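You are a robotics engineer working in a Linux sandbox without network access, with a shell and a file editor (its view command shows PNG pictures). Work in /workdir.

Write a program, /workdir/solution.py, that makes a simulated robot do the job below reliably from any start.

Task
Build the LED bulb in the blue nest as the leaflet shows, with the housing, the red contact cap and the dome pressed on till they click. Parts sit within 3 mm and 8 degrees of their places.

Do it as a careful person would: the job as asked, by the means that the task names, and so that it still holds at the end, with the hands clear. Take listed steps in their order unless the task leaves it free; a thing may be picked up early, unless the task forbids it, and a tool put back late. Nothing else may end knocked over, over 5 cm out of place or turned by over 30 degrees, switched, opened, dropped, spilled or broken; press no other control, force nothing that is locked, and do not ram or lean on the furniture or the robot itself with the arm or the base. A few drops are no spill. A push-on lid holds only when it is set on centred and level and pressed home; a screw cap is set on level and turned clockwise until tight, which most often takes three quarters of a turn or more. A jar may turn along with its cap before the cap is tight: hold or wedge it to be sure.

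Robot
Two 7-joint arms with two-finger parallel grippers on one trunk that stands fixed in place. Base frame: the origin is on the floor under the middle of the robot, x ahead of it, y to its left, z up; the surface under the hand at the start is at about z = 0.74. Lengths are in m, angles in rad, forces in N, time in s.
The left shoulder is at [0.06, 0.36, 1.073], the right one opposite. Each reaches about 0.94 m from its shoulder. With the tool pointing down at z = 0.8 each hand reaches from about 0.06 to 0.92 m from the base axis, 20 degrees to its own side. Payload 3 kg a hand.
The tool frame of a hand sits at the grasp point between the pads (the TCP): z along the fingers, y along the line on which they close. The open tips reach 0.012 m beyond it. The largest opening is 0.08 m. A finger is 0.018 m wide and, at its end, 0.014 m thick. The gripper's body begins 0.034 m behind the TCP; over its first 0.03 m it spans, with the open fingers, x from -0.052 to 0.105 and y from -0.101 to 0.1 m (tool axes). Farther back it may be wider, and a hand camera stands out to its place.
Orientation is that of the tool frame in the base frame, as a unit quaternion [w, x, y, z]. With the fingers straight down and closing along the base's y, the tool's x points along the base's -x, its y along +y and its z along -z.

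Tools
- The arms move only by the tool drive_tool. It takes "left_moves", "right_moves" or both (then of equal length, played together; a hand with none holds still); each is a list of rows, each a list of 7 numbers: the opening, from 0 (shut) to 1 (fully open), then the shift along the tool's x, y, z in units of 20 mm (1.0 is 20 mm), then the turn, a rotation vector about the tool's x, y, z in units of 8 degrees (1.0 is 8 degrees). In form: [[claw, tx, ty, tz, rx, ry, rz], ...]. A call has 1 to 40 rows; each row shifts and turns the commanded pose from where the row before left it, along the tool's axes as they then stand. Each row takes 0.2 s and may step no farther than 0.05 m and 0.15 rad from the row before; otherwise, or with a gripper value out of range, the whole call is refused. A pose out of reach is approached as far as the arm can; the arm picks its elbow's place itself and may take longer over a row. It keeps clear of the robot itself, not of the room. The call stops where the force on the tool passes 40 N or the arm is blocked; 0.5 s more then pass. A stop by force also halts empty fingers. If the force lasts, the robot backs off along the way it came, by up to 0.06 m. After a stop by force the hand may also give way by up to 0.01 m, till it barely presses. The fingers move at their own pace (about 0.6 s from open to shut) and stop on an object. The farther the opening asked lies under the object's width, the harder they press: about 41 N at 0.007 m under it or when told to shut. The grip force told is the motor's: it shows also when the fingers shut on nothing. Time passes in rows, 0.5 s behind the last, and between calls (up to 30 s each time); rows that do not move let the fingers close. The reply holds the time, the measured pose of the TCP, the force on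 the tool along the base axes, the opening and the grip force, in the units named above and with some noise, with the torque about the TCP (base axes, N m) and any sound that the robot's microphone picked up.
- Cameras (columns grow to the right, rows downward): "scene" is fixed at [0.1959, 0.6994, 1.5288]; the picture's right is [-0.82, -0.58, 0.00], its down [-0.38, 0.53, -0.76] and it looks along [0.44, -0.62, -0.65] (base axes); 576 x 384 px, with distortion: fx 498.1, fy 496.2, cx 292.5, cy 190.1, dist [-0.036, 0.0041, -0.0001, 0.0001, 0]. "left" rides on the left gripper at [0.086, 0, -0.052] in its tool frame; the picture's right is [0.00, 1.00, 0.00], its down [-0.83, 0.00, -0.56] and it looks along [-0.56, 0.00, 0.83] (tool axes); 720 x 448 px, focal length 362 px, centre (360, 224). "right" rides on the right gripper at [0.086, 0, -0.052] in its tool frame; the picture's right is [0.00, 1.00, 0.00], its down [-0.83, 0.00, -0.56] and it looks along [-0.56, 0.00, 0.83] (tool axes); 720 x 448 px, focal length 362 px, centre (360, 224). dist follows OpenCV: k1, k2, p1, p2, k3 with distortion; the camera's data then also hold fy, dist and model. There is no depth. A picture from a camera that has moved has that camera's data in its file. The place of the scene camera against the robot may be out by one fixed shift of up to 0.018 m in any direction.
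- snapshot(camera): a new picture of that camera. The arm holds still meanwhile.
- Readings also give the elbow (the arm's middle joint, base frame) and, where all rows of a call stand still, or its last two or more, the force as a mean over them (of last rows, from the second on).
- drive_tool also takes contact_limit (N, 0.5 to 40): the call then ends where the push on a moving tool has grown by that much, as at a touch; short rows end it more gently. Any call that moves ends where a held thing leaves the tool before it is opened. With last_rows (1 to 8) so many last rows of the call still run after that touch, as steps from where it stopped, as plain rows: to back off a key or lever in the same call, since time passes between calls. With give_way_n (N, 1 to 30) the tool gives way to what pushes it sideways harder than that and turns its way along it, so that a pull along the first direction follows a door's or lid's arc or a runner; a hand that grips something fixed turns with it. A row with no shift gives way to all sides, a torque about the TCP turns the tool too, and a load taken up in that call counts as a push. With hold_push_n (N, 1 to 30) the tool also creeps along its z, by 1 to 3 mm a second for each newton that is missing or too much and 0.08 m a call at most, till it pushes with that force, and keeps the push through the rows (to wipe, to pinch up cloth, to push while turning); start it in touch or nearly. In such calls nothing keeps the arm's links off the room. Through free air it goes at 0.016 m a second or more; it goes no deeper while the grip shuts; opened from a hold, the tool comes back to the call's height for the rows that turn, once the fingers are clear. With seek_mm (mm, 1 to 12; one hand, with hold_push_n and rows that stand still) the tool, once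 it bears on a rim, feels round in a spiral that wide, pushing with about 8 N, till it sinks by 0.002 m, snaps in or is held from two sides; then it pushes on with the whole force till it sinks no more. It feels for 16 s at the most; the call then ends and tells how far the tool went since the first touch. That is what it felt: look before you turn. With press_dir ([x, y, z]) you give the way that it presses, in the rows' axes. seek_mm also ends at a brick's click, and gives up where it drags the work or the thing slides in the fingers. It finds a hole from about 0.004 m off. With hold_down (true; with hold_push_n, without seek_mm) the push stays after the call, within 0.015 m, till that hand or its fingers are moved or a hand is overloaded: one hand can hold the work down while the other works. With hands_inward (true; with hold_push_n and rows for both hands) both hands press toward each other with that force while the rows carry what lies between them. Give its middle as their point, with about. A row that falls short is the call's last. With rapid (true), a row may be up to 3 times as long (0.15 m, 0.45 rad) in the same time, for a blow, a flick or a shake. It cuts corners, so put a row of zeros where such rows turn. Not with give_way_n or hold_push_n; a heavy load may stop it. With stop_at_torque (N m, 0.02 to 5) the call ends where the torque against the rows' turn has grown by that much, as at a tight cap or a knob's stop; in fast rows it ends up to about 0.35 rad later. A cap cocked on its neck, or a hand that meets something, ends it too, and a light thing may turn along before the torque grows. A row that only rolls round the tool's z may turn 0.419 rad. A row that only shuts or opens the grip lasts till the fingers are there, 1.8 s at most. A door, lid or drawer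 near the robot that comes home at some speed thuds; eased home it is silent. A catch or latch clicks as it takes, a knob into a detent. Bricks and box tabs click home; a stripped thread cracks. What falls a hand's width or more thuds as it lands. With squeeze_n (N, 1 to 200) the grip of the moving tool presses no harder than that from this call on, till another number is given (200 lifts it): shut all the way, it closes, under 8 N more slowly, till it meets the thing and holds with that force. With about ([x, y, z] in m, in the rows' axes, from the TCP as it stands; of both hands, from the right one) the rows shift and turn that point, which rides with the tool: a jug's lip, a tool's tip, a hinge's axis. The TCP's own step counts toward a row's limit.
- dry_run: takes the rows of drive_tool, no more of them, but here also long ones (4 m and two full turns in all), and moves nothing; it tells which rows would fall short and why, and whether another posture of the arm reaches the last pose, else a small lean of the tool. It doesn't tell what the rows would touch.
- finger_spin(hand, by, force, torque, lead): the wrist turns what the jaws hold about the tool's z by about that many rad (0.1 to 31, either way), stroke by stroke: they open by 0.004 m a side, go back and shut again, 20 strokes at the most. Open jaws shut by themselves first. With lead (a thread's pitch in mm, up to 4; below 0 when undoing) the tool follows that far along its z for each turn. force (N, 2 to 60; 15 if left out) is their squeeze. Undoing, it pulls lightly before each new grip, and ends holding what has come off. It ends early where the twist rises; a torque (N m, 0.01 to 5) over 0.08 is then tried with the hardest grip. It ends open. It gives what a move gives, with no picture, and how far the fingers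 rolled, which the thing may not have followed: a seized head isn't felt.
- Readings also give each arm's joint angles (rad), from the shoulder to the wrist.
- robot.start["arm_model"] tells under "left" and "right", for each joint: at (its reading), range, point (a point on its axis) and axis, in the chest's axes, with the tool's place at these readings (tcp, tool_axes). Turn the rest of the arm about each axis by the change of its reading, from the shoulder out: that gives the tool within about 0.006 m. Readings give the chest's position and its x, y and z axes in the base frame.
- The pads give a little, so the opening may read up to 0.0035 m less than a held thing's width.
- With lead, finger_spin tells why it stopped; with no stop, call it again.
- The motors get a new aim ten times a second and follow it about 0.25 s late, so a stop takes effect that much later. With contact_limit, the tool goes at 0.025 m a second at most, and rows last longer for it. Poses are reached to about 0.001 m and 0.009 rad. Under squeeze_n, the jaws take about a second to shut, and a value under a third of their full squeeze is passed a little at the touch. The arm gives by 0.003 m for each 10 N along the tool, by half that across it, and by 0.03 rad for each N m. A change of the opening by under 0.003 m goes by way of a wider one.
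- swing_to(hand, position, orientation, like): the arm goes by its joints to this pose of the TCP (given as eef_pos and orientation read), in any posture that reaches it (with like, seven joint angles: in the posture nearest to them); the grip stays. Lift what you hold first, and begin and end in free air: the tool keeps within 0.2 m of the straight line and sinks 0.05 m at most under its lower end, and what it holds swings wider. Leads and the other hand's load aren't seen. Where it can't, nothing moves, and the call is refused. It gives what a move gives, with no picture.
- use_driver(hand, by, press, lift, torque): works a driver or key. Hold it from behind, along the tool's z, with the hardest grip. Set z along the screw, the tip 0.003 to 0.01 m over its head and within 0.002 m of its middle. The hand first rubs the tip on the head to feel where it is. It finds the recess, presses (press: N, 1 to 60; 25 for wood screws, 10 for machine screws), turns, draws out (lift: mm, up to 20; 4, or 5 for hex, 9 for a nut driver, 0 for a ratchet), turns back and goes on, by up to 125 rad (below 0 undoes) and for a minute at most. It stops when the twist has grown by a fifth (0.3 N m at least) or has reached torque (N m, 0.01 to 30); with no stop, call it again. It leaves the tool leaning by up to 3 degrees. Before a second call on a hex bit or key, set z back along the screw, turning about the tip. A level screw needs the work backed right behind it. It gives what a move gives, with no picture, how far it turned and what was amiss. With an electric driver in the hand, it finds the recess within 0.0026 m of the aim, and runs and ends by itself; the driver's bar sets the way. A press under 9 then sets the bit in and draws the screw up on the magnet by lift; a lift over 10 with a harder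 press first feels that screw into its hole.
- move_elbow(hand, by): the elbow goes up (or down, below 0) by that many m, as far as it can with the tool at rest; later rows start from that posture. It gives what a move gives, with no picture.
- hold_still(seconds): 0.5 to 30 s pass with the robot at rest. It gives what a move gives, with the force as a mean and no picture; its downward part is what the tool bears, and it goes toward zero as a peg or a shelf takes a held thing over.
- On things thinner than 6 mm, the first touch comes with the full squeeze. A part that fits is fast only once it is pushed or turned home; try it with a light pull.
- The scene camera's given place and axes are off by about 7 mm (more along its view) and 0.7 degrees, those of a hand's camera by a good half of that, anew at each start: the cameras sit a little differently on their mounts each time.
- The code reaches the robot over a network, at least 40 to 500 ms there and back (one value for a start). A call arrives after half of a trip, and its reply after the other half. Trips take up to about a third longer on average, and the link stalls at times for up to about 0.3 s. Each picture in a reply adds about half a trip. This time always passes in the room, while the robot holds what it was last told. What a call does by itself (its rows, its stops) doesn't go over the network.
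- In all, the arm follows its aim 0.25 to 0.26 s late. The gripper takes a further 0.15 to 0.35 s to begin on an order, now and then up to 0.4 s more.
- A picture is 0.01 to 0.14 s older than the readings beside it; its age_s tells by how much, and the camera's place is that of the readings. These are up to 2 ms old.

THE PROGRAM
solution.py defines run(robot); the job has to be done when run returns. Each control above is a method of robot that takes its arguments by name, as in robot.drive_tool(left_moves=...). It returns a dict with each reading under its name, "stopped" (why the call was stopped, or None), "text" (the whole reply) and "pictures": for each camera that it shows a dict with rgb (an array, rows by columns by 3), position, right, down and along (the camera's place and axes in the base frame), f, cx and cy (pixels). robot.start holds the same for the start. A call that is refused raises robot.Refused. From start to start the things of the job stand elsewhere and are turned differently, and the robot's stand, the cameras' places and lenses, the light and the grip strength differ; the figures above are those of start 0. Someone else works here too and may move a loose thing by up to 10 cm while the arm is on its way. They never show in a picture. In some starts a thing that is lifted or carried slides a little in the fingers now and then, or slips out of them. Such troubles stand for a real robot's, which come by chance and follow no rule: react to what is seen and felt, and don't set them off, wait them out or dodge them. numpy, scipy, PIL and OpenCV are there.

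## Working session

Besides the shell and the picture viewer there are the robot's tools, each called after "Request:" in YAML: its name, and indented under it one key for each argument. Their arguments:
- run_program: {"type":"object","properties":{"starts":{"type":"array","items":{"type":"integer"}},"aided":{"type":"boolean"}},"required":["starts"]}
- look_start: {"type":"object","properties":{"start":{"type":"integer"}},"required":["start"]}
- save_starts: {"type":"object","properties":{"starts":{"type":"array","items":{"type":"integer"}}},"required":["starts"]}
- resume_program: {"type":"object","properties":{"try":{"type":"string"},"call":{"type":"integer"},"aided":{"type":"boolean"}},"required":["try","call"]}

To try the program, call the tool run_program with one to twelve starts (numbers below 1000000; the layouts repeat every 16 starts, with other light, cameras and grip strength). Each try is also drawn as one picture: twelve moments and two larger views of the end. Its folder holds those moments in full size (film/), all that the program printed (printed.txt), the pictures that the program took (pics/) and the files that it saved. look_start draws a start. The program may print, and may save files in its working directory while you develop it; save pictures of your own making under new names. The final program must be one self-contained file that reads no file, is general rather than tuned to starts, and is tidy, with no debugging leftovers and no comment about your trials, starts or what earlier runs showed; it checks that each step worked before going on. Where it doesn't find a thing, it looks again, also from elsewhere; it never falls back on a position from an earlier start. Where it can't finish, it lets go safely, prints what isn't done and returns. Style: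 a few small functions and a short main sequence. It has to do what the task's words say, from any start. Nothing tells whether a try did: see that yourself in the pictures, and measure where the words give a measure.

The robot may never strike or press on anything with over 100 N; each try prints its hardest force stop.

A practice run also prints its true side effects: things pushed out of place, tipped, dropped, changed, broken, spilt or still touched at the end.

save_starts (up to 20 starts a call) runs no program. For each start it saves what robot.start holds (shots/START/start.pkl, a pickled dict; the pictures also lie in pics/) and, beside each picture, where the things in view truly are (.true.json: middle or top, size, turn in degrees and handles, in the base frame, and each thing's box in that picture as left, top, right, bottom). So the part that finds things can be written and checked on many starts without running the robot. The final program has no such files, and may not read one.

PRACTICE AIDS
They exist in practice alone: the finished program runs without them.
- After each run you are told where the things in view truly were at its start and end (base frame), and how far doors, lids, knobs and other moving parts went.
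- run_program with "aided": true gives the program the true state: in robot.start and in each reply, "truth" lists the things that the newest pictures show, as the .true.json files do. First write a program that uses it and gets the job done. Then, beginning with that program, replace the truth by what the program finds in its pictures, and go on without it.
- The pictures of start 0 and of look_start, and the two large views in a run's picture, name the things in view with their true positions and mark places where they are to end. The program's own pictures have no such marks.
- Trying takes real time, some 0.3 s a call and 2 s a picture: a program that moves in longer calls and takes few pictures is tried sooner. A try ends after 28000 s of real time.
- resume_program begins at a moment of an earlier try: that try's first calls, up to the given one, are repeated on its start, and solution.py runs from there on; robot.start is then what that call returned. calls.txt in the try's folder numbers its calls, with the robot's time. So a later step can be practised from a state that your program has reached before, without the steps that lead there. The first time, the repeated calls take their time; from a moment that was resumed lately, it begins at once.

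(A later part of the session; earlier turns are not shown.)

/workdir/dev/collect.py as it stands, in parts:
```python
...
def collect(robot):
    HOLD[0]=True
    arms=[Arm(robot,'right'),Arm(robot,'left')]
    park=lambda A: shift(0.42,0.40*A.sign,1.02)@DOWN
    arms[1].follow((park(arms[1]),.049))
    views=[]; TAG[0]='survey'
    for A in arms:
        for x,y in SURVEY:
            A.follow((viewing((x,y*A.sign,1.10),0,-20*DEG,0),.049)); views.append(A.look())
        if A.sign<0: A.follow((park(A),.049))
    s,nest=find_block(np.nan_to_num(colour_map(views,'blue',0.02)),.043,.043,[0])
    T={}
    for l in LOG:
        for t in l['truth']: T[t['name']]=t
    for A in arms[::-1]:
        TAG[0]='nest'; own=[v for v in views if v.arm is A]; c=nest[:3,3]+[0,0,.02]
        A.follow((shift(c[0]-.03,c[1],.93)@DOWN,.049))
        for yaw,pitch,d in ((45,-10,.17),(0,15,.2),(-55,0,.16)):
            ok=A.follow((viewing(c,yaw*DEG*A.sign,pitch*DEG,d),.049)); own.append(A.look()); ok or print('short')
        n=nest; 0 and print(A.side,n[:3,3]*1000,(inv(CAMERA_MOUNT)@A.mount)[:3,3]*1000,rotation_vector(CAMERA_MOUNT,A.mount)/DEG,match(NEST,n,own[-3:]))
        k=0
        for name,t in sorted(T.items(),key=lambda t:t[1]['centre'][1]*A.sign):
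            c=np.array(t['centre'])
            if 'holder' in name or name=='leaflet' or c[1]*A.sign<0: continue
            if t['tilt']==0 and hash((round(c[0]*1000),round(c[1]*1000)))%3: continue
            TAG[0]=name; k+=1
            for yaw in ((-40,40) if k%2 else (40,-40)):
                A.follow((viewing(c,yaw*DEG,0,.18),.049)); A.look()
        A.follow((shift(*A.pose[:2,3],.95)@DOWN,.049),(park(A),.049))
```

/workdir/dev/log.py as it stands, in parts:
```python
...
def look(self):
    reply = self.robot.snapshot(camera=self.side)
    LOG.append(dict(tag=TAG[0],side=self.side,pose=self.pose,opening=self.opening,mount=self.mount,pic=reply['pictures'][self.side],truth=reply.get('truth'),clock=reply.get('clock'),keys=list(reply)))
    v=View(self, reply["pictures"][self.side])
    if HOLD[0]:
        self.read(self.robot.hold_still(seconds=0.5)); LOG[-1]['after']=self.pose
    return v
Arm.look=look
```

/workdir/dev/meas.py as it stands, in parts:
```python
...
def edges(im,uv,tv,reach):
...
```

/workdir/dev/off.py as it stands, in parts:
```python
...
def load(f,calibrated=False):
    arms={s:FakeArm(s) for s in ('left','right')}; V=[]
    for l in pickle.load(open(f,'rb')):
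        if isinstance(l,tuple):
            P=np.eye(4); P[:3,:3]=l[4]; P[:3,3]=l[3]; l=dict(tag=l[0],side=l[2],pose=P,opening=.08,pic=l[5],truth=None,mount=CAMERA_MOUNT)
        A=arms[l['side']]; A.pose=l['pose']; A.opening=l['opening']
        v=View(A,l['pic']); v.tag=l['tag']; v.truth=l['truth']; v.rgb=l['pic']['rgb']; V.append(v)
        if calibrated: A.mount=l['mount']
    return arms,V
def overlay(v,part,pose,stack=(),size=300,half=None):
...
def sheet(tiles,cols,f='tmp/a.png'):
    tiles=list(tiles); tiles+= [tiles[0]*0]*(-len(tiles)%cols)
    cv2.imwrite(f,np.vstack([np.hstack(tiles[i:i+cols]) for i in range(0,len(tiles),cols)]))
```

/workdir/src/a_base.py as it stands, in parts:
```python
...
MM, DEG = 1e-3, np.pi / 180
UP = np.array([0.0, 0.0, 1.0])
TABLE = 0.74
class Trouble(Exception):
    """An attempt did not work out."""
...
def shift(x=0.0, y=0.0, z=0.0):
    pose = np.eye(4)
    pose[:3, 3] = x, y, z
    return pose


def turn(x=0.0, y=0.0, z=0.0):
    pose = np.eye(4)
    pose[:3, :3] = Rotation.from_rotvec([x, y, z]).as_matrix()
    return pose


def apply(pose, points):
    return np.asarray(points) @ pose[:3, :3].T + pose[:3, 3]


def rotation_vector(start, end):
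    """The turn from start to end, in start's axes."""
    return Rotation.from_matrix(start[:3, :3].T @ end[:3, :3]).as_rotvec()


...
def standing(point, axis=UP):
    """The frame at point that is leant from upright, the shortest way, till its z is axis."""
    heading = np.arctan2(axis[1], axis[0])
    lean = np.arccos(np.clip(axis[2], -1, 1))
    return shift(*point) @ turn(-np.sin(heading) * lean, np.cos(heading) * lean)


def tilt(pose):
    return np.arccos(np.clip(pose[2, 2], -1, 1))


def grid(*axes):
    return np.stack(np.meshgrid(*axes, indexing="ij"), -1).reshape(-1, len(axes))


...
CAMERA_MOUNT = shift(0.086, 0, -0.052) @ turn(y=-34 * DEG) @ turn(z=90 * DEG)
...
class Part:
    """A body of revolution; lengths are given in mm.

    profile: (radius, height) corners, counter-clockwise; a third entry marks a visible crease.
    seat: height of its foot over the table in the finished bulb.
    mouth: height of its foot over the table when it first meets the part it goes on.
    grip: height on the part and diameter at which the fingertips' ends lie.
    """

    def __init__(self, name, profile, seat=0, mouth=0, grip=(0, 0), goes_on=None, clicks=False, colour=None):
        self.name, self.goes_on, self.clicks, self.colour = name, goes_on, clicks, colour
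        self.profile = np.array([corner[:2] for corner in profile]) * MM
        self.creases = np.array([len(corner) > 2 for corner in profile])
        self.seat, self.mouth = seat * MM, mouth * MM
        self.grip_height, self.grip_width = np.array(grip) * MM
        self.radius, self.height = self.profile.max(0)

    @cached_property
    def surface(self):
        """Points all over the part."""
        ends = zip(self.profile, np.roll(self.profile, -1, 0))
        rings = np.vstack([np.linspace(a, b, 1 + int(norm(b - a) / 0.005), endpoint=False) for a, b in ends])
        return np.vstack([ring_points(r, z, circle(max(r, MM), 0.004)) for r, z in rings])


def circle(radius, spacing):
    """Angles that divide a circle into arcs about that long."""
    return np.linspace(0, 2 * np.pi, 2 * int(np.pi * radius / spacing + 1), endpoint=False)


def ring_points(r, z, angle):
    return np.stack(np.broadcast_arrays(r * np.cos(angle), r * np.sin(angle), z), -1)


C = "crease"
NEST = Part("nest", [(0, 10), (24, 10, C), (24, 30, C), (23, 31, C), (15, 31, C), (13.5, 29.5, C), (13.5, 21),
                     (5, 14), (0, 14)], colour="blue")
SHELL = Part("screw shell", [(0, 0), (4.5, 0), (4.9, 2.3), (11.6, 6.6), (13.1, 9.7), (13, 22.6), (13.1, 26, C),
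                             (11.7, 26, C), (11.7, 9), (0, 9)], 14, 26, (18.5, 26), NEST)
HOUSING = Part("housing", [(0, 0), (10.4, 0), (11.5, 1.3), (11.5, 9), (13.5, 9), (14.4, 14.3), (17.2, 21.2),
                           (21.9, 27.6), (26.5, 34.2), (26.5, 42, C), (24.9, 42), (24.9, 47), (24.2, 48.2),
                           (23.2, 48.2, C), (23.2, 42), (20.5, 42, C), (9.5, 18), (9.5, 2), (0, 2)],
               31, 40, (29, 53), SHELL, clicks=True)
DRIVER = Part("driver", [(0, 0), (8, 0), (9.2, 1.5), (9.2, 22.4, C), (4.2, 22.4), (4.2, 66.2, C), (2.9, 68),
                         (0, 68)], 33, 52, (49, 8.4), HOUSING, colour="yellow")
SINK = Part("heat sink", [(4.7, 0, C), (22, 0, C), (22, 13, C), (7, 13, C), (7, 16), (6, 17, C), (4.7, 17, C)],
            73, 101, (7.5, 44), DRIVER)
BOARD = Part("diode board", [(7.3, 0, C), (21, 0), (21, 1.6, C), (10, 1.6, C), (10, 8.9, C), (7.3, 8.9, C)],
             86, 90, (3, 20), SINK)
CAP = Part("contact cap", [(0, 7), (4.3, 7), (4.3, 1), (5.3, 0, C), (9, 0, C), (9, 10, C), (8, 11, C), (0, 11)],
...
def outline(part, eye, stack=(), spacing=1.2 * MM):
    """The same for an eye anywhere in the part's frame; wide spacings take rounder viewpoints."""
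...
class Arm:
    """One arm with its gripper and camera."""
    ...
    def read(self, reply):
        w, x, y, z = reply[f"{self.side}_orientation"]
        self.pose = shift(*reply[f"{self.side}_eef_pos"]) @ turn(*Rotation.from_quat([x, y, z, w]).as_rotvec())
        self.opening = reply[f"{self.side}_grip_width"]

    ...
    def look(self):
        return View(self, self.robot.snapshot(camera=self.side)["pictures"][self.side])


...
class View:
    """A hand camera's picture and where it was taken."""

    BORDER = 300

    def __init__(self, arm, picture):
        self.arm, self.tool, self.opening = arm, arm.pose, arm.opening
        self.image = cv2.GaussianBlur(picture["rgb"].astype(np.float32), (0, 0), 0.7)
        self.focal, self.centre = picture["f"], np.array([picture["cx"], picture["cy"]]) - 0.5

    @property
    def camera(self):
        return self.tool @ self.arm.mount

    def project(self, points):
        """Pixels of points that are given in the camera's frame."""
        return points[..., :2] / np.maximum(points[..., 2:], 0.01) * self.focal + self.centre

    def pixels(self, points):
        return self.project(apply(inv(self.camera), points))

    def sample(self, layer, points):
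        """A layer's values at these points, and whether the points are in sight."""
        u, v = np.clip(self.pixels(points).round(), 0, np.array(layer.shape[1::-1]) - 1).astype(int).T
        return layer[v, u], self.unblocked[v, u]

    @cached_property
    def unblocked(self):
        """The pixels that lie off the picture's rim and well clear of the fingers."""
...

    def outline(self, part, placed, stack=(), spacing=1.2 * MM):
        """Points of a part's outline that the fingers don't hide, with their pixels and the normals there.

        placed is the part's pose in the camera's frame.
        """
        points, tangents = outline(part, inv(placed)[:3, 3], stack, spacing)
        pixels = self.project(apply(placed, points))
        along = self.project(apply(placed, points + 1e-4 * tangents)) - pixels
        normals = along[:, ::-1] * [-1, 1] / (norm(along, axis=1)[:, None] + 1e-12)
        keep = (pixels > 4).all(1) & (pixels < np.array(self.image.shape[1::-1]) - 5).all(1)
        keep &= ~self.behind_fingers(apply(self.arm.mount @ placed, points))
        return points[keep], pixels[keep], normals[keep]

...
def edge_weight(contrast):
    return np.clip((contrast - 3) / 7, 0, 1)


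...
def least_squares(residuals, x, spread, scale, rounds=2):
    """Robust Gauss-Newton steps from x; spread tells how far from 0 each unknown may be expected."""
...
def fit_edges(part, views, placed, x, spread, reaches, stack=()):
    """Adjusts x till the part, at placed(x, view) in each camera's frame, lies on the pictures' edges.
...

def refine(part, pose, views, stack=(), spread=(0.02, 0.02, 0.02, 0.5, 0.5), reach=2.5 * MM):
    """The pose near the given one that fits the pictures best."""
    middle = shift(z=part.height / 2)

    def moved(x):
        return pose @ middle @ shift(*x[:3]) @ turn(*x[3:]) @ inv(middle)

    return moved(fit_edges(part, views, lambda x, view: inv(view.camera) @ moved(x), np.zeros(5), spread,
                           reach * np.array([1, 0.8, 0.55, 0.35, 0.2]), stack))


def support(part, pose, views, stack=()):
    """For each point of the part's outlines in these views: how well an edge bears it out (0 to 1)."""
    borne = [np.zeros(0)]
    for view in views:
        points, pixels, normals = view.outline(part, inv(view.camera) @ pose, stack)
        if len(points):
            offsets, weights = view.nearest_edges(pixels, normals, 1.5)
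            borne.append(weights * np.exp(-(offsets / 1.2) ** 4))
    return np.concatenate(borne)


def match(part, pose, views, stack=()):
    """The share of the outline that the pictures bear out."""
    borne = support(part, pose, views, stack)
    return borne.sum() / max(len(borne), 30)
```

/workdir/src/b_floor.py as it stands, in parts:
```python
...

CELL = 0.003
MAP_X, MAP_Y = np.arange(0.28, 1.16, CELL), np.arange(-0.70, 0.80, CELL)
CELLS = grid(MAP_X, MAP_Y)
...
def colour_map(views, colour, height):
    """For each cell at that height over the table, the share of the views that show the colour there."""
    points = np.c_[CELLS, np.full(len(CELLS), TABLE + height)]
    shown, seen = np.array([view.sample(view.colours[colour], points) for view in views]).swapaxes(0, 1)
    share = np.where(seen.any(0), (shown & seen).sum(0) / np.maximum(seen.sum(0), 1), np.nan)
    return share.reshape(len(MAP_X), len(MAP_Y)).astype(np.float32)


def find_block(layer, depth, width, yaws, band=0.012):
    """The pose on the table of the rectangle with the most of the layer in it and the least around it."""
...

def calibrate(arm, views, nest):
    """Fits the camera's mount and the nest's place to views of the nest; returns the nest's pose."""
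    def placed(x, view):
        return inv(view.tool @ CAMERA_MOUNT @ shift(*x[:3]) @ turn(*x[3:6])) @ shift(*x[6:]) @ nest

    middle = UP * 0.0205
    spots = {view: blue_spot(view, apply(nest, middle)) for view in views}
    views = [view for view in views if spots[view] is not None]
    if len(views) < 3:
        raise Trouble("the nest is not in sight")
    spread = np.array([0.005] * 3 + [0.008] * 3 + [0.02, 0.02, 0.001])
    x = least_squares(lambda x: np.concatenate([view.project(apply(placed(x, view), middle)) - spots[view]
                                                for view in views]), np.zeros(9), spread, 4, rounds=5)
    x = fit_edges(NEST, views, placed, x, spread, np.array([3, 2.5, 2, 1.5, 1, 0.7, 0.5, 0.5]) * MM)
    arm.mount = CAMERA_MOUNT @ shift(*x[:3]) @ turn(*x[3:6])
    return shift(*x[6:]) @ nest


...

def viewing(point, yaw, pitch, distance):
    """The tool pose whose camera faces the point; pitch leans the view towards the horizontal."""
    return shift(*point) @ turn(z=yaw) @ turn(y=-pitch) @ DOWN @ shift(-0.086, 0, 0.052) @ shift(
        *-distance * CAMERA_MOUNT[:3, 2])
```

```bash
cd /workdir; python - <<'E'
s=open('src/a_base.py').read()
s=s.replace('''        return View(self, self.robot.snapshot(camera=self.side)["pictures"][self.side])
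''','''        self.read(self.robot.hold_still(seconds=0.5))
        return View(self, self.robot.snapshot(camera=self.side)["pictures"][self.side])
''')
s=s.replace('''    BORDER = 300

''','')
i=s.index("    @cached_property\n    def colours"); j=s.index("    def outline(self, part, placed")
s=s[:i]+'''    @cached_property
    def colours(self):
        r, g, b = np.moveaxis(self.image, 2, 0)
        return {"mat": (r < 0.74 * g) & (b < g), "blue": (b > 1.15 * g) & (b > 1.25 * r + 3)}

    @cached_property
    def evidence(self):
        """Per edge direction and pixel: above 0 near such an edge, below 0 elsewhere."""
        gx, gy = (cv2.Sobel(self.image, -1, *order) / 8 for order in ((1, 0), (0, 1)))
        tensor = (gx * gx - gy * gy + 2j * gx * gy).sum(2)
        size, angle = np.sqrt(abs(tensor)), np.angle(tensor) / 2
        v, u = np.indices(size.shape, np.float32)
        ahead, behind = (cv2.remap(size, u + s * np.cos(angle), v + s * np.sin(angle), cv2.INTER_LINEAR)
                         for s in (1, -1))
        edge = edge_weight(size) * (size >= np.maximum(ahead, behind))
        slack = 1.3 * MM * self.focal / (self.camera[2, 3] - TABLE)
        disc = cv2.getStructuringElement(cv2.MORPH_ELLIPSE, (2 * round(slack) + 1,) * 2)
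        layers = []
        for direction in np.arange(8) * np.pi / 8:
            layer = (edge * np.clip(3 * np.cos(2 * (angle - direction)) - 1.6, 0, 1)).astype(np.float32)
            layers.append((cv2.GaussianBlur(cv2.dilate(layer, disc), (0, 0), 0.6 * slack) - 0.3) * self.unblocked)
        return (np.array(layers) * 127).astype(np.int8)

    def votes(self, part, pose, shifts):
        """The evidence for the part at this pose, after each of the shifts."""
        placed = inv(self.camera) @ pose
        points, _, normals = self.outline(part, placed, spacing=2.5 * MM)
        moved = apply(placed, points) + (shifts @ self.camera[:3, :3])[:, None]
        directions = np.round(np.arctan2(normals[:, 1], normals[:, 0]) * 8 / np.pi).astype(int) % 8
        return self.evidence[(directions, *self.cells(self.project(moved)))].sum(1)

'''+s[j:]
s=s.replace('''    def sample(self, layer, points):
        """A layer's values at these points, and whether the points are in sight."""
        u, v = np.clip(self.pixels(points).round(), 0, np.array(layer.shape[1::-1]) - 1).astype(int).T
        return layer[v, u], self.unblocked[v, u]
''','''    def cells(self, pixels):
        """Rows and columns of pixels; those outside the picture land on its rim."""
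        return tuple(np.clip(pixels[..., 1 - i] + 0.5, 0, self.image.shape[i] - 1).astype(int) for i in (0, 1))

    def sample(self, layer, points):
        """A layer's values at these points, and whether the points are in sight."""
        cells = self.cells(self.pixels(points))
        return layer[cells], self.unblocked[cells]
''')
s+='''

def search(part, views, spots, axes, tries=6):
    """The best pose of the part that has one of these axes, and its lowest point level with one of these spots."""
    _, tiles = np.unique(np.floor(spots[:, :2] / 0.045), axis=0, return_inverse=True)
    found = []
    for tile in range(tiles.max() + 1):
        near = spots[tiles == tile]
        middle = near.mean(0)
        seeing = [view for view in views if view.sample(view.unblocked, near)[1].any()]
        for axis in axes:
            pose = shift(*middle) @ resting(part, axis)
            votes = sum((view.votes(part, pose, near - middle) for view in seeing), np.zeros(len(near)))
            found.append((votes.max(), shift(*near[votes.argmax()] - middle) @ pose))
    poses = [refine(part, pose, views) for _, pose in sorted(found, key=lambda entry: -entry[0])[:tries]]
    return max(poses, key=lambda pose: (support(part, pose, views) - 0.45).sum())


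def resting(part, axis):
    """The pose with this axis that has the part's middle over the origin and its lowest point at height 0."""
    pose = standing([0, 0, 0], axis) @ shift(z=-part.height / 2)
    return shift(z=-apply(pose, part.surface)[:, 2].min()) @ pose


def directions(step):
    """Unit vectors all round, about step apart."""
    return np.vstack([ring_points(np.sin(lean), np.cos(lean), circle(np.sin(lean), step))
                      for lean in np.arange(0, np.pi + 0.01, step)])
'''
open('src/a_base.py','w').write(s)

s=open('src/b_floor.py').read()
i=s.index("def calibrate"); j=s.index("def viewing")
s=s[:i]+'''def find_nest(views):
    """The nest's rough pose: the blue block that both arms can reach."""
    reachable = np.hypot(CELLS[:, 0], abs(CELLS[:, 1]) + SHOULDER[1]) < 1.05
    blue = np.nan_to_num(colour_map(views, "blue", 0.02)) * reachable.reshape(len(MAP_X), -1)
    score, nest = find_block(blue, 0.043, 0.043, [0])
    if score < 0.3:
        raise Trouble("the nest is not in sight")
    return nest


def calibrate(arm, views, nest):
    """Fits the camera's mount and the nest's place to views of the nest; returns the nest's pose."""
    def placed(x, view):
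        return inv(view.tool @ CAMERA_MOUNT @ shift(*x[:3]) @ turn(*x[3:6])) @ shift(*x[6:]) @ nest

    spots, middle, seen = apply(nest, grid(*[np.arange(-0.021, 0.022, 0.002)] * 2, [0])), UP * 0.025, {}
    for view in views:
        if view.sample(view.unblocked, apply(nest, NEST.surface))[1].mean() > 0.8:
            pose = search(NEST, [view], spots, [UP])
            if match(NEST, pose, [view]) > 0.6:
                seen[view] = view.pixels(apply(pose, middle))
    if len(seen) < 3:
        raise Trouble("the nest is not in sight")
    spread = np.array([0.005] * 3 + [0.008] * 3 + [0.02, 0.02, 0.0005])
    x = least_squares(lambda x: np.concatenate([view.project(apply(placed(x, view), middle)) - pixel
                                                for view, pixel in seen.items()]), np.zeros(9), spread, 4, rounds=5)
    x = fit_edges(NEST, seen, placed, x, spread, np.array([2, 1.5, 1, 0.7, 0.5, 0.5]) * MM)
    arm.mount = CAMERA_MOUNT @ shift(*x[:3]) @ turn(*x[3:6])
    return shift(*x[6:]) @ nest


'''+s[j:]
s=s.replace("CELL = 0.003\n","SHOULDER = np.array([0.06, 0.36, 1.073])\nCELL = 0.003\n")
open('src/b_floor.py','w').write(s)
s=open('dev/off.py').read()
s=s.replace("A.pose=l['pose']","A.pose=l.get('after',l['pose'])")
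open('dev/off.py','w').write(s)
E
cat > dev/t2.py <<'E'
from off import *
for s in (0,9,12,14,15,17,3,5,8,10):
 arms,V=load(f'runs/011_start{s}/views.pkl'); nest=find_nest(V[:8])
 if s in (3,5,8,10): print(s,nest[:3,3]); continue
 for side,A in arms.items():
    W=[v for v in V if v.tag in('nest','survey') and v.arm is A]; t=time.time()
    n=calibrate(A,W,nest); print(s,side,n[:3,3]*1000,(inv(CAMERA_MOUNT)@A.mount)[:3,3]*1000,rotation_vector(CAMERA_MOUNT,A.mount)/DEG,np.array([match(NEST,n,[w]) for w in W]),round(time.time()-t,1))
E
python dev/t2.py
```

```text
0 left [640.47 149.67 740.61] [2.09 0.55 3.68] [-0.08 -0.41 -0.17] [0.78 0.84 0.74 0.76 0.52 0.89 0.88] 4.0
0 right [639.92 149.8  739.79] [-1.63 -1.36 -2.04] [-0.04  0.32  0.01] [0.   0.   0.   0.88 0.96 0.93 0.83] 2.9
9 left [589.95 -50.14 740.11] [ 1.04  3.43 -2.83] [-0.33  0.17 -0.15] [0.   0.   0.78 0.89 0.87 0.91 0.95] 2.5
9 right [589.88 -49.69 739.41] [2.03 0.55 0.75] [-0.16  0.02 -0.07] [0.91 0.3  0.54 0.88 0.96 0.96 0.86] 3.3
12 left [740.03 -50.21 739.88] [-4.48 -0.93 -3.61] [-0.11 -0.46 -0.02] [0.61 0.   0.88 0.   0.84 0.94 0.93] 2.2
12 right [740.08 -50.58 740.71] [0.4  1.04 8.33] [-0.68  0.25 -0.33] [0.8  0.86 0.85 0.72 0.95 0.94 0.5 ] 3.0
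14 left [589.85 -99.96 740.04] [4.52 1.2  2.48] [ 0.1  -0.03 -0.4 ] [0.   0.   0.   0.82 0.76 0.9  0.92] 2.9
14 right [ 589.77 -100.2   738.96] [-0.76  1.36 -6.94] [ 0.37 -0.11  0.55] [0.85 0.34 0.36 0.8  0.93 0.92 0.81] 3.6
15 left [740.2   49.72 740.19] [ 0.01  1.11 -1.39] [ 0.39  0.14 -0.08] [0.66 0.86 0.86 0.91 0.87 0.96 0.96] 3.5
15 right [740.41  49.78 740.51] [-0.85  3.1  -1.09] [-0.28 -0.17  0.14] [0.51 0.   0.88 0.73 0.92 0.91 0.86] 2.2
17 left [590.06   0.05 740.08] [-0.4   2.79 -4.17] [-0.06  0.03 -0.  ] [0.32 0.   0.27 0.88 0.82 0.93 0.92] 1.6
17 right [589.84  -0.48 740.05] [0.85 2.03 5.59] [-0.39 -0.46  0.19] [0.99 0.   0.8  0.83 0.91 0.91 0.52] 1.4
3 [0.64 0.05 0.74]
5 [0.64 0.1  0.74]
8 [ 0.64 -0.05  0.74]
10 [ 0.64 -0.05  0.74]
```

```bash
cd /workdir; cat > dev/log.py <<'E'


import pickle, time
np.set_printoptions(precision=2, suppress=True, linewidth=200)
LOG=[]; TAG=['']
def look(self):
    self.read(self.robot.hold_still(seconds=0.5))
    reply = self.robot.snapshot(camera=self.side)
    LOG.append(dict(tag=TAG[0],side=self.side,pose=self.pose,opening=self.opening,mount=self.mount,pic=reply['pictures'][self.side],truth=reply.get('truth')))
    return View(self, reply["pictures"][self.side])
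Arm.look=look
E
python - <<'E'
s=open('dev/collect.py').read()
s=s.replace("    HOLD[0]=True\n","").replace("s,nest=find_block(np.nan_to_num(colour_map(views,'blue',0.02)),.043,.043,[0])","nest=find_nest(views)")
s=s.replace("n=nest; 0 and print(","n=calibrate(A,own,nest); print(").replace("match(NEST,n,own[-3:]))","np.array([match(NEST,n,[w]) for w in own]))")
s=s.replace("if t['tilt']==0 and hash((round(c[0]*1000),round(c[1]*1000)))%3: continue","if t['tilt']==0: continue")
open('dev/collect.py','w').write(s)
E
cat src/a_base.py src/b_floor.py dev/log.py dev/collect.py > solution.py; cat dev/collect.py | tail -15
```

```text
    for A in arms[::-1]:
        TAG[0]='nest'; own=[v for v in views if v.arm is A]; c=nest[:3,3]+[0,0,.02]
        A.follow((shift(c[0]-.03,c[1],.93)@DOWN,.049))
        for yaw,pitch,d in ((45,-10,.17),(0,15,.2),(-55,0,.16)):
            ok=A.follow((viewing(c,yaw*DEG*A.sign,pitch*DEG,d),.049)); own.append(A.look()); ok or print('short')
        n=calibrate(A,own,nest); print(A.side,n[:3,3]*1000,(inv(CAMERA_MOUNT)@A.mount)[:3,3]*1000,rotation_vector(CAMERA_MOUNT,A.mount)/DEG,np.array([match(NEST,n,[w]) for w in own]))
        k=0
        for name,t in sorted(T.items(),key=lambda t:t[1]['centre'][1]*A.sign):
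            c=np.array(t['centre'])
            if 'holder' in name or name=='leaflet' or c[1]*A.sign<0: continue
            if t['tilt']==0: continue
            TAG[0]=name; k+=1
            for yaw in ((-40,40) if k%2 else (40,-40)):
                A.follow((viewing(c,yaw*DEG,0,.18),.049)); A.look()
        A.follow((shift(*A.pose[:2,3],.95)@DOWN,.049),(park(A),.049))
```

Request:
run_program:
  starts: [19,21,24,26,20,7]
  aided: true

```text
start 19: the program ran to its end; ended at 100 s after 60 calls; force stops 0; side effects: none; picture: runs/012_start19/film.png
truly, at the start (base frame, m): screw shell middle [0.694, 0.032, 0.753], turned -114.0 degrees; driver middle [0.749, 0.056, 0.774], turned 104.0 degrees; heat sink middle [0.619, -0.014, 0.754], turned 61.0 degrees; diode board middle [0.61, -0.214, 0.759], turned -81.0 degrees; lamp housing middle [0.763, -0.068, 0.764], turned -37.0 degrees; contact cap middle [0.686, -0.231, 0.745], turned -2.0 degrees; opal dome middle [0.675, -0.371, 0.765], turned 56.0 degrees; drilled parts holder middle [0.64, 0.26, 0.749], turned -90.0 degrees; pegged parts holder middle [0.615, -0.244, 0.75], turned -81.0 degrees
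truly, at the end (base frame, m): screw shell middle [0.694, 0.032, 0.753], turned -114.0 degrees; driver middle [0.749, 0.056, 0.774], turned 104.0 degrees; heat sink middle [0.619, -0.014, 0.754], turned 61.0 degrees; diode board middle [0.61, -0.214, 0.759], turned -81.0 degrees; lamp housing middle [0.763, -0.068, 0.764], turned -37.0 degrees; contact cap middle [0.686, -0.231, 0.745], turned -2.0 degrees; opal dome middle [0.675, -0.371, 0.765], turned 56.0 degrees; pegged parts holder middle [0.615, -0.244, 0.75], turned -81.0 degrees; drilled parts holder middle [0.64, 0.26, 0.749], turned -90.0 degrees
left [640.    49.84 739.6 ] [-2.65 -3.08 -3.61] [-0.15  0.03  0.1 ] [0.85 0.57 0.88 0.89 0.89 0.94 0.95]
right [639.91  50.41 740.04] [ 0.65 -1.53  0.69] [ 0.19 -0.2  -0.06] [0.   0.   0.84 0.76 0.94 0.93 0.66]

start 21: the program crashed; ended at 69 s after 53 calls; force stops 0; side effects: none; picture: runs/012_start21/film.png
truly, at the start (base frame, m): screw shell middle [0.579, 0.239, 0.753], turned 71.0 degrees; driver middle [0.748, 0.07, 0.774], turned -178.0 degrees; heat sink middle [0.742, 0.011, 0.748], turned 152.0 degrees; diode board middle [0.557, -0.106, 0.759], turned -79.0 degrees; lamp housing middle [0.487, 0.447, 0.764], turned -84.0 degrees; contact cap middle [0.596, 0.048, 0.749], turned -66.0 degrees; opal dome middle [0.729, -0.201, 0.761], turned 81.0 degrees; drilled parts holder middle [0.64, 0.31, 0.749], turned -90.0 degrees; pegged parts holder middle [0.563, -0.136, 0.75], turned -79.0 degrees; leaflet middle [0.9, 0.166, 0.873], turned -87.0 degrees
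truly, at the end (base frame, m): screw shell middle [0.579, 0.239, 0.753], turned 71.0 degrees; driver middle [0.748, 0.07, 0.774], turned -178.0 degrees; heat sink middle [0.742, 0.011, 0.748], turned 152.0 degrees; diode board middle [0.557, -0.106, 0.759], turned -79.0 degrees; contact cap middle [0.596, 0.048, 0.749], turned -66.0 degrees; opal dome middle [0.729, -0.201, 0.761], turned 81.0 degrees; drilled parts holder middle [0.64, 0.31, 0.749], turned -90.0 degrees; pegged parts holder middle [0.563, -0.136, 0.75], turned -79.0 degrees; leaflet middle [0.9, 0.166, 0.873], turned -87.0 degrees
left [640.02 100.19 740.81] [ 2.84 -1.72 -4.54] [ 0.27 -0.25 -0.04] [0.87 0.85 0.83 0.82 0.83 0.92 0.93]
Traceback (most recent call last):
  File "solution.py", line 537, in run
    try: collect(robot)
         ~~~~~~~^^^^^^^
  File "solution.py", line 557, in collect
    n=calibrate(A,own,nest); print(A.side,n[:3,3]*1000,(inv(CAMERA_MOUNT)@A.mount)[:3,3]*1000,rotation_vector(CAMERA_MOUNT,A.mount)/DEG,np.array([match(NEST,n,[w]) for w in own]))
  File "solution.py", line 512, in calibrate
    raise Trouble("the nest is not in sight")
<run_path>.Trouble: the nest is not in sight

start 24: the program ran to its end; ended at 69 s after 48 calls; force stops 0; side effects: none; picture: runs/012_start24/film.png
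truly, at the start (base frame, m): screw shell middle [0.566, -0.072, 0.753], turned -59.0 degrees; driver middle [0.658, 0.029, 0.774], turned -126.0 degrees; heat sink middle [0.626, -0.481, 0.748], turned 99.0 degrees; diode board middle [0.637, -0.236, 0.759], turned -88.0 degrees; lamp housing middle [0.552, 0.202, 0.764], turned 108.0 degrees; contact cap middle [0.714, 0.029, 0.745], turned 105.0 degrees; opal dome middle [0.516, -0.212, 0.761], turned 10.0 degrees; drilled parts holder middle [0.64, 0.16, 0.749], turned -90.0 degrees; pegged parts holder middle [0.638, -0.266, 0.75], turned -88.0 degrees
truly, at the end (base frame, m): screw shell middle [0.566, -0.072, 0.753], turned -59.0 degrees; driver middle [0.658, 0.029, 0.774], turned -126.0 degrees; heat sink middle [0.626, -0.481, 0.748], turned 99.0 degrees; diode board middle [0.637, -0.236, 0.759], turned -88.0 degrees; lamp housing middle [0.552, 0.202, 0.764], turned 108.0 degrees; contact cap middle [0.714, 0.029, 0.745], turned 105.0 degrees; opal dome middle [0.516, -0.212, 0.761], turned 10.0 degrees; pegged parts holder middle [0.638, -0.266, 0.75], turned -88.0 degrees; drilled parts holder middle [0.64, 0.16, 0.749], turned -90.0 degrees
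left [640.   -49.93 740.16] [ 3.91  4.01 -3.57] [ 0.44 -0.03  0.31] [0.   0.   0.87 0.61 0.87 0.93 0.95]
right [640.47 -49.22 739.96] [ 3.41 -0.35  2.96] [-0.18  0.03  0.34] [0.81 0.79 0.78 0.8  0.89 0.85 0.39]

start 26: the program ran to its end; ended at 77 s after 54 calls; force stops 0; side effects: none; picture: runs/012_start26/film.png
truly, at the start (base frame, m): screw shell middle [0.77, 0.161, 0.753], turned -46.0 degrees; driver middle [0.777, 0.113, 0.774], turned 56.0 degrees; heat sink middle [0.616, -0.109, 0.755], turned -142.0 degrees; diode board middle [0.594, -0.288, 0.759], turned -76.0 degrees; lamp housing middle [0.519, 0.122, 0.764], turned -10.0 degrees; contact cap middle [0.734, -0.282, 0.745], turned 27.0 degrees; opal dome middle [0.475, -0.377, 0.761], turned 82.0 degrees; pegged parts holder middle [0.601, -0.317, 0.75], turned -76.0 degrees; drilled parts holder middle [0.577, 0.124, 0.749], turned -69.0 degrees
truly, at the end (base frame, m): screw shell middle [0.77, 0.161, 0.753], turned -46.0 degrees; driver middle [0.777, 0.113, 0.774], turned 56.0 degrees; heat sink middle [0.616, -0.109, 0.755], turned -142.0 degrees; diode board middle [0.594, -0.288, 0.759], turned -76.0 degrees; lamp housing middle [0.519, 0.122, 0.764], turned -10.0 degrees; contact cap middle [0.734, -0.282, 0.745], turned 27.0 degrees; opal dome middle [0.475, -0.377, 0.761], turned 82.0 degrees; pegged parts holder middle [0.601, -0.317, 0.75], turned -76.0 degrees; drilled parts holder middle [0.577, 0.124, 0.749], turned -69.0 degrees
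left [640.   -49.87 740.44] [ 2.98  4.34 -3.78] [ 0.35  0.3  -0.37] [0.   0.   0.8  0.8  0.81 0.89 0.91]
right [640.12 -50.22 740.55] [ 1.52 -0.06  2.4 ] [-0.36 -0.15 -0.13] [0.83 0.86 0.85 0.84 0.92 0.91 0.81]

start 20: the program ran to its end; ended at 76 s after 48 calls; force stops 0; side effects: none; picture: runs/012_start20/film.png
truly, at the start (base frame, m): screw shell middle [0.586, 0.237, 0.753], turned -90.0 degrees; driver middle [0.624, 0.349, 0.774], turned -110.0 degrees; heat sink middle [0.615, -0.211, 0.748], turned -32.0 degrees; diode board middle [0.745, -0.138, 0.759], turned -90.0 degrees; lamp housing middle [0.855, 0.105, 0.764], turned -90.0 degrees; contact cap middle [0.668, 0.087, 0.745], turned -66.0 degrees; opal dome middle [0.768, -0.412, 0.761], turned 74.0 degrees; drilled parts holder middle [0.74, 0.26, 0.749], turned -90.0 degrees; leaflet middle [1.031, 0.143, 0.873], turned -81.0 degrees; pegged parts holder middle [0.745, -0.168, 0.75], turned -90.0 degrees
truly, at the end (base frame, m): driver middle [0.624, 0.349, 0.774], turned -110.0 degrees; heat sink middle [0.615, -0.211, 0.748], turned -32.0 degrees; diode board middle [0.745, -0.138, 0.759], turned -90.0 degrees; lamp housing middle [0.855, 0.105, 0.764], turned -90.0 degrees; contact cap middle [0.668, 0.087, 0.745], turned -66.0 degrees; opal dome middle [0.768, -0.412, 0.761], turned 74.0 degrees; drilled parts holder middle [0.74, 0.26, 0.749], turned -90.0 degrees
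left [739.82  49.7  739.32] [-3.57 -2.49  0.35] [ 0.24  0.41 -0.03] [0.55 0.84 0.85 0.89 0.83 0.93 0.92]
right [739.9   50.31 740.01] [-0.18  2.26  3.52] [ 0.02 -0.02 -0.02] [0.36 0.   0.89 0.89 0.94 0.95 0.75]

start 7: the program ran to its end; ended at 84 s after 48 calls; force stops 0; side effects: none; picture: runs/012_start7/film.png
truly, at the start (base frame, m): screw shell middle [0.569, 0.186, 0.753], turned 19.0 degrees; driver middle [0.763, 0.068, 0.774], turned 112.0 degrees; heat sink middle [0.65, -0.476, 0.748], turned 177.0 degrees; diode board middle [0.618, -0.255, 0.759], turned -88.0 degrees; lamp housing middle [0.778, -0.092, 0.764], turned 22.0 degrees; contact cap middle [0.618, -0.102, 0.745], turned -107.0 degrees; opal dome middle [0.752, -0.314, 0.761], turned 135.0 degrees; drilled parts holder middle [0.69, 0.16, 0.749], turned -90.0 degrees; pegged parts holder middle [0.619, -0.285, 0.75], turned -88.0 degrees
truly, at the end (base frame, m): screw shell middle [0.569, 0.186, 0.753], turned 19.0 degrees; driver middle [0.763, 0.068, 0.774], turned 112.0 degrees; heat sink middle [0.65, -0.476, 0.748], turned 177.0 degrees; diode board middle [0.618, -0.255, 0.759], turned -88.0 degrees; lamp housing middle [0.778, -0.092, 0.764], turned 22.0 degrees; contact cap middle [0.618, -0.102, 0.745], turned -107.0 degrees; opal dome middle [0.752, -0.314, 0.761], turned 135.0 degrees; pegged parts holder middle [0.619, -0.285, 0.75], turned -88.0 degrees
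left [690.   -50.34 739.7 ] [-1.03 -5.31 -4.28] [-0.11 -0.14  0.32] [1.   0.   0.86 0.98 0.84 0.93 0.94]
right [689.94 -50.12 740.12] [ 2.86 -2.28 -5.9 ] [-0.16 -0.02  0.38] [0.54 0.79 0.79 0.82 0.92 0.91 0.84]
```

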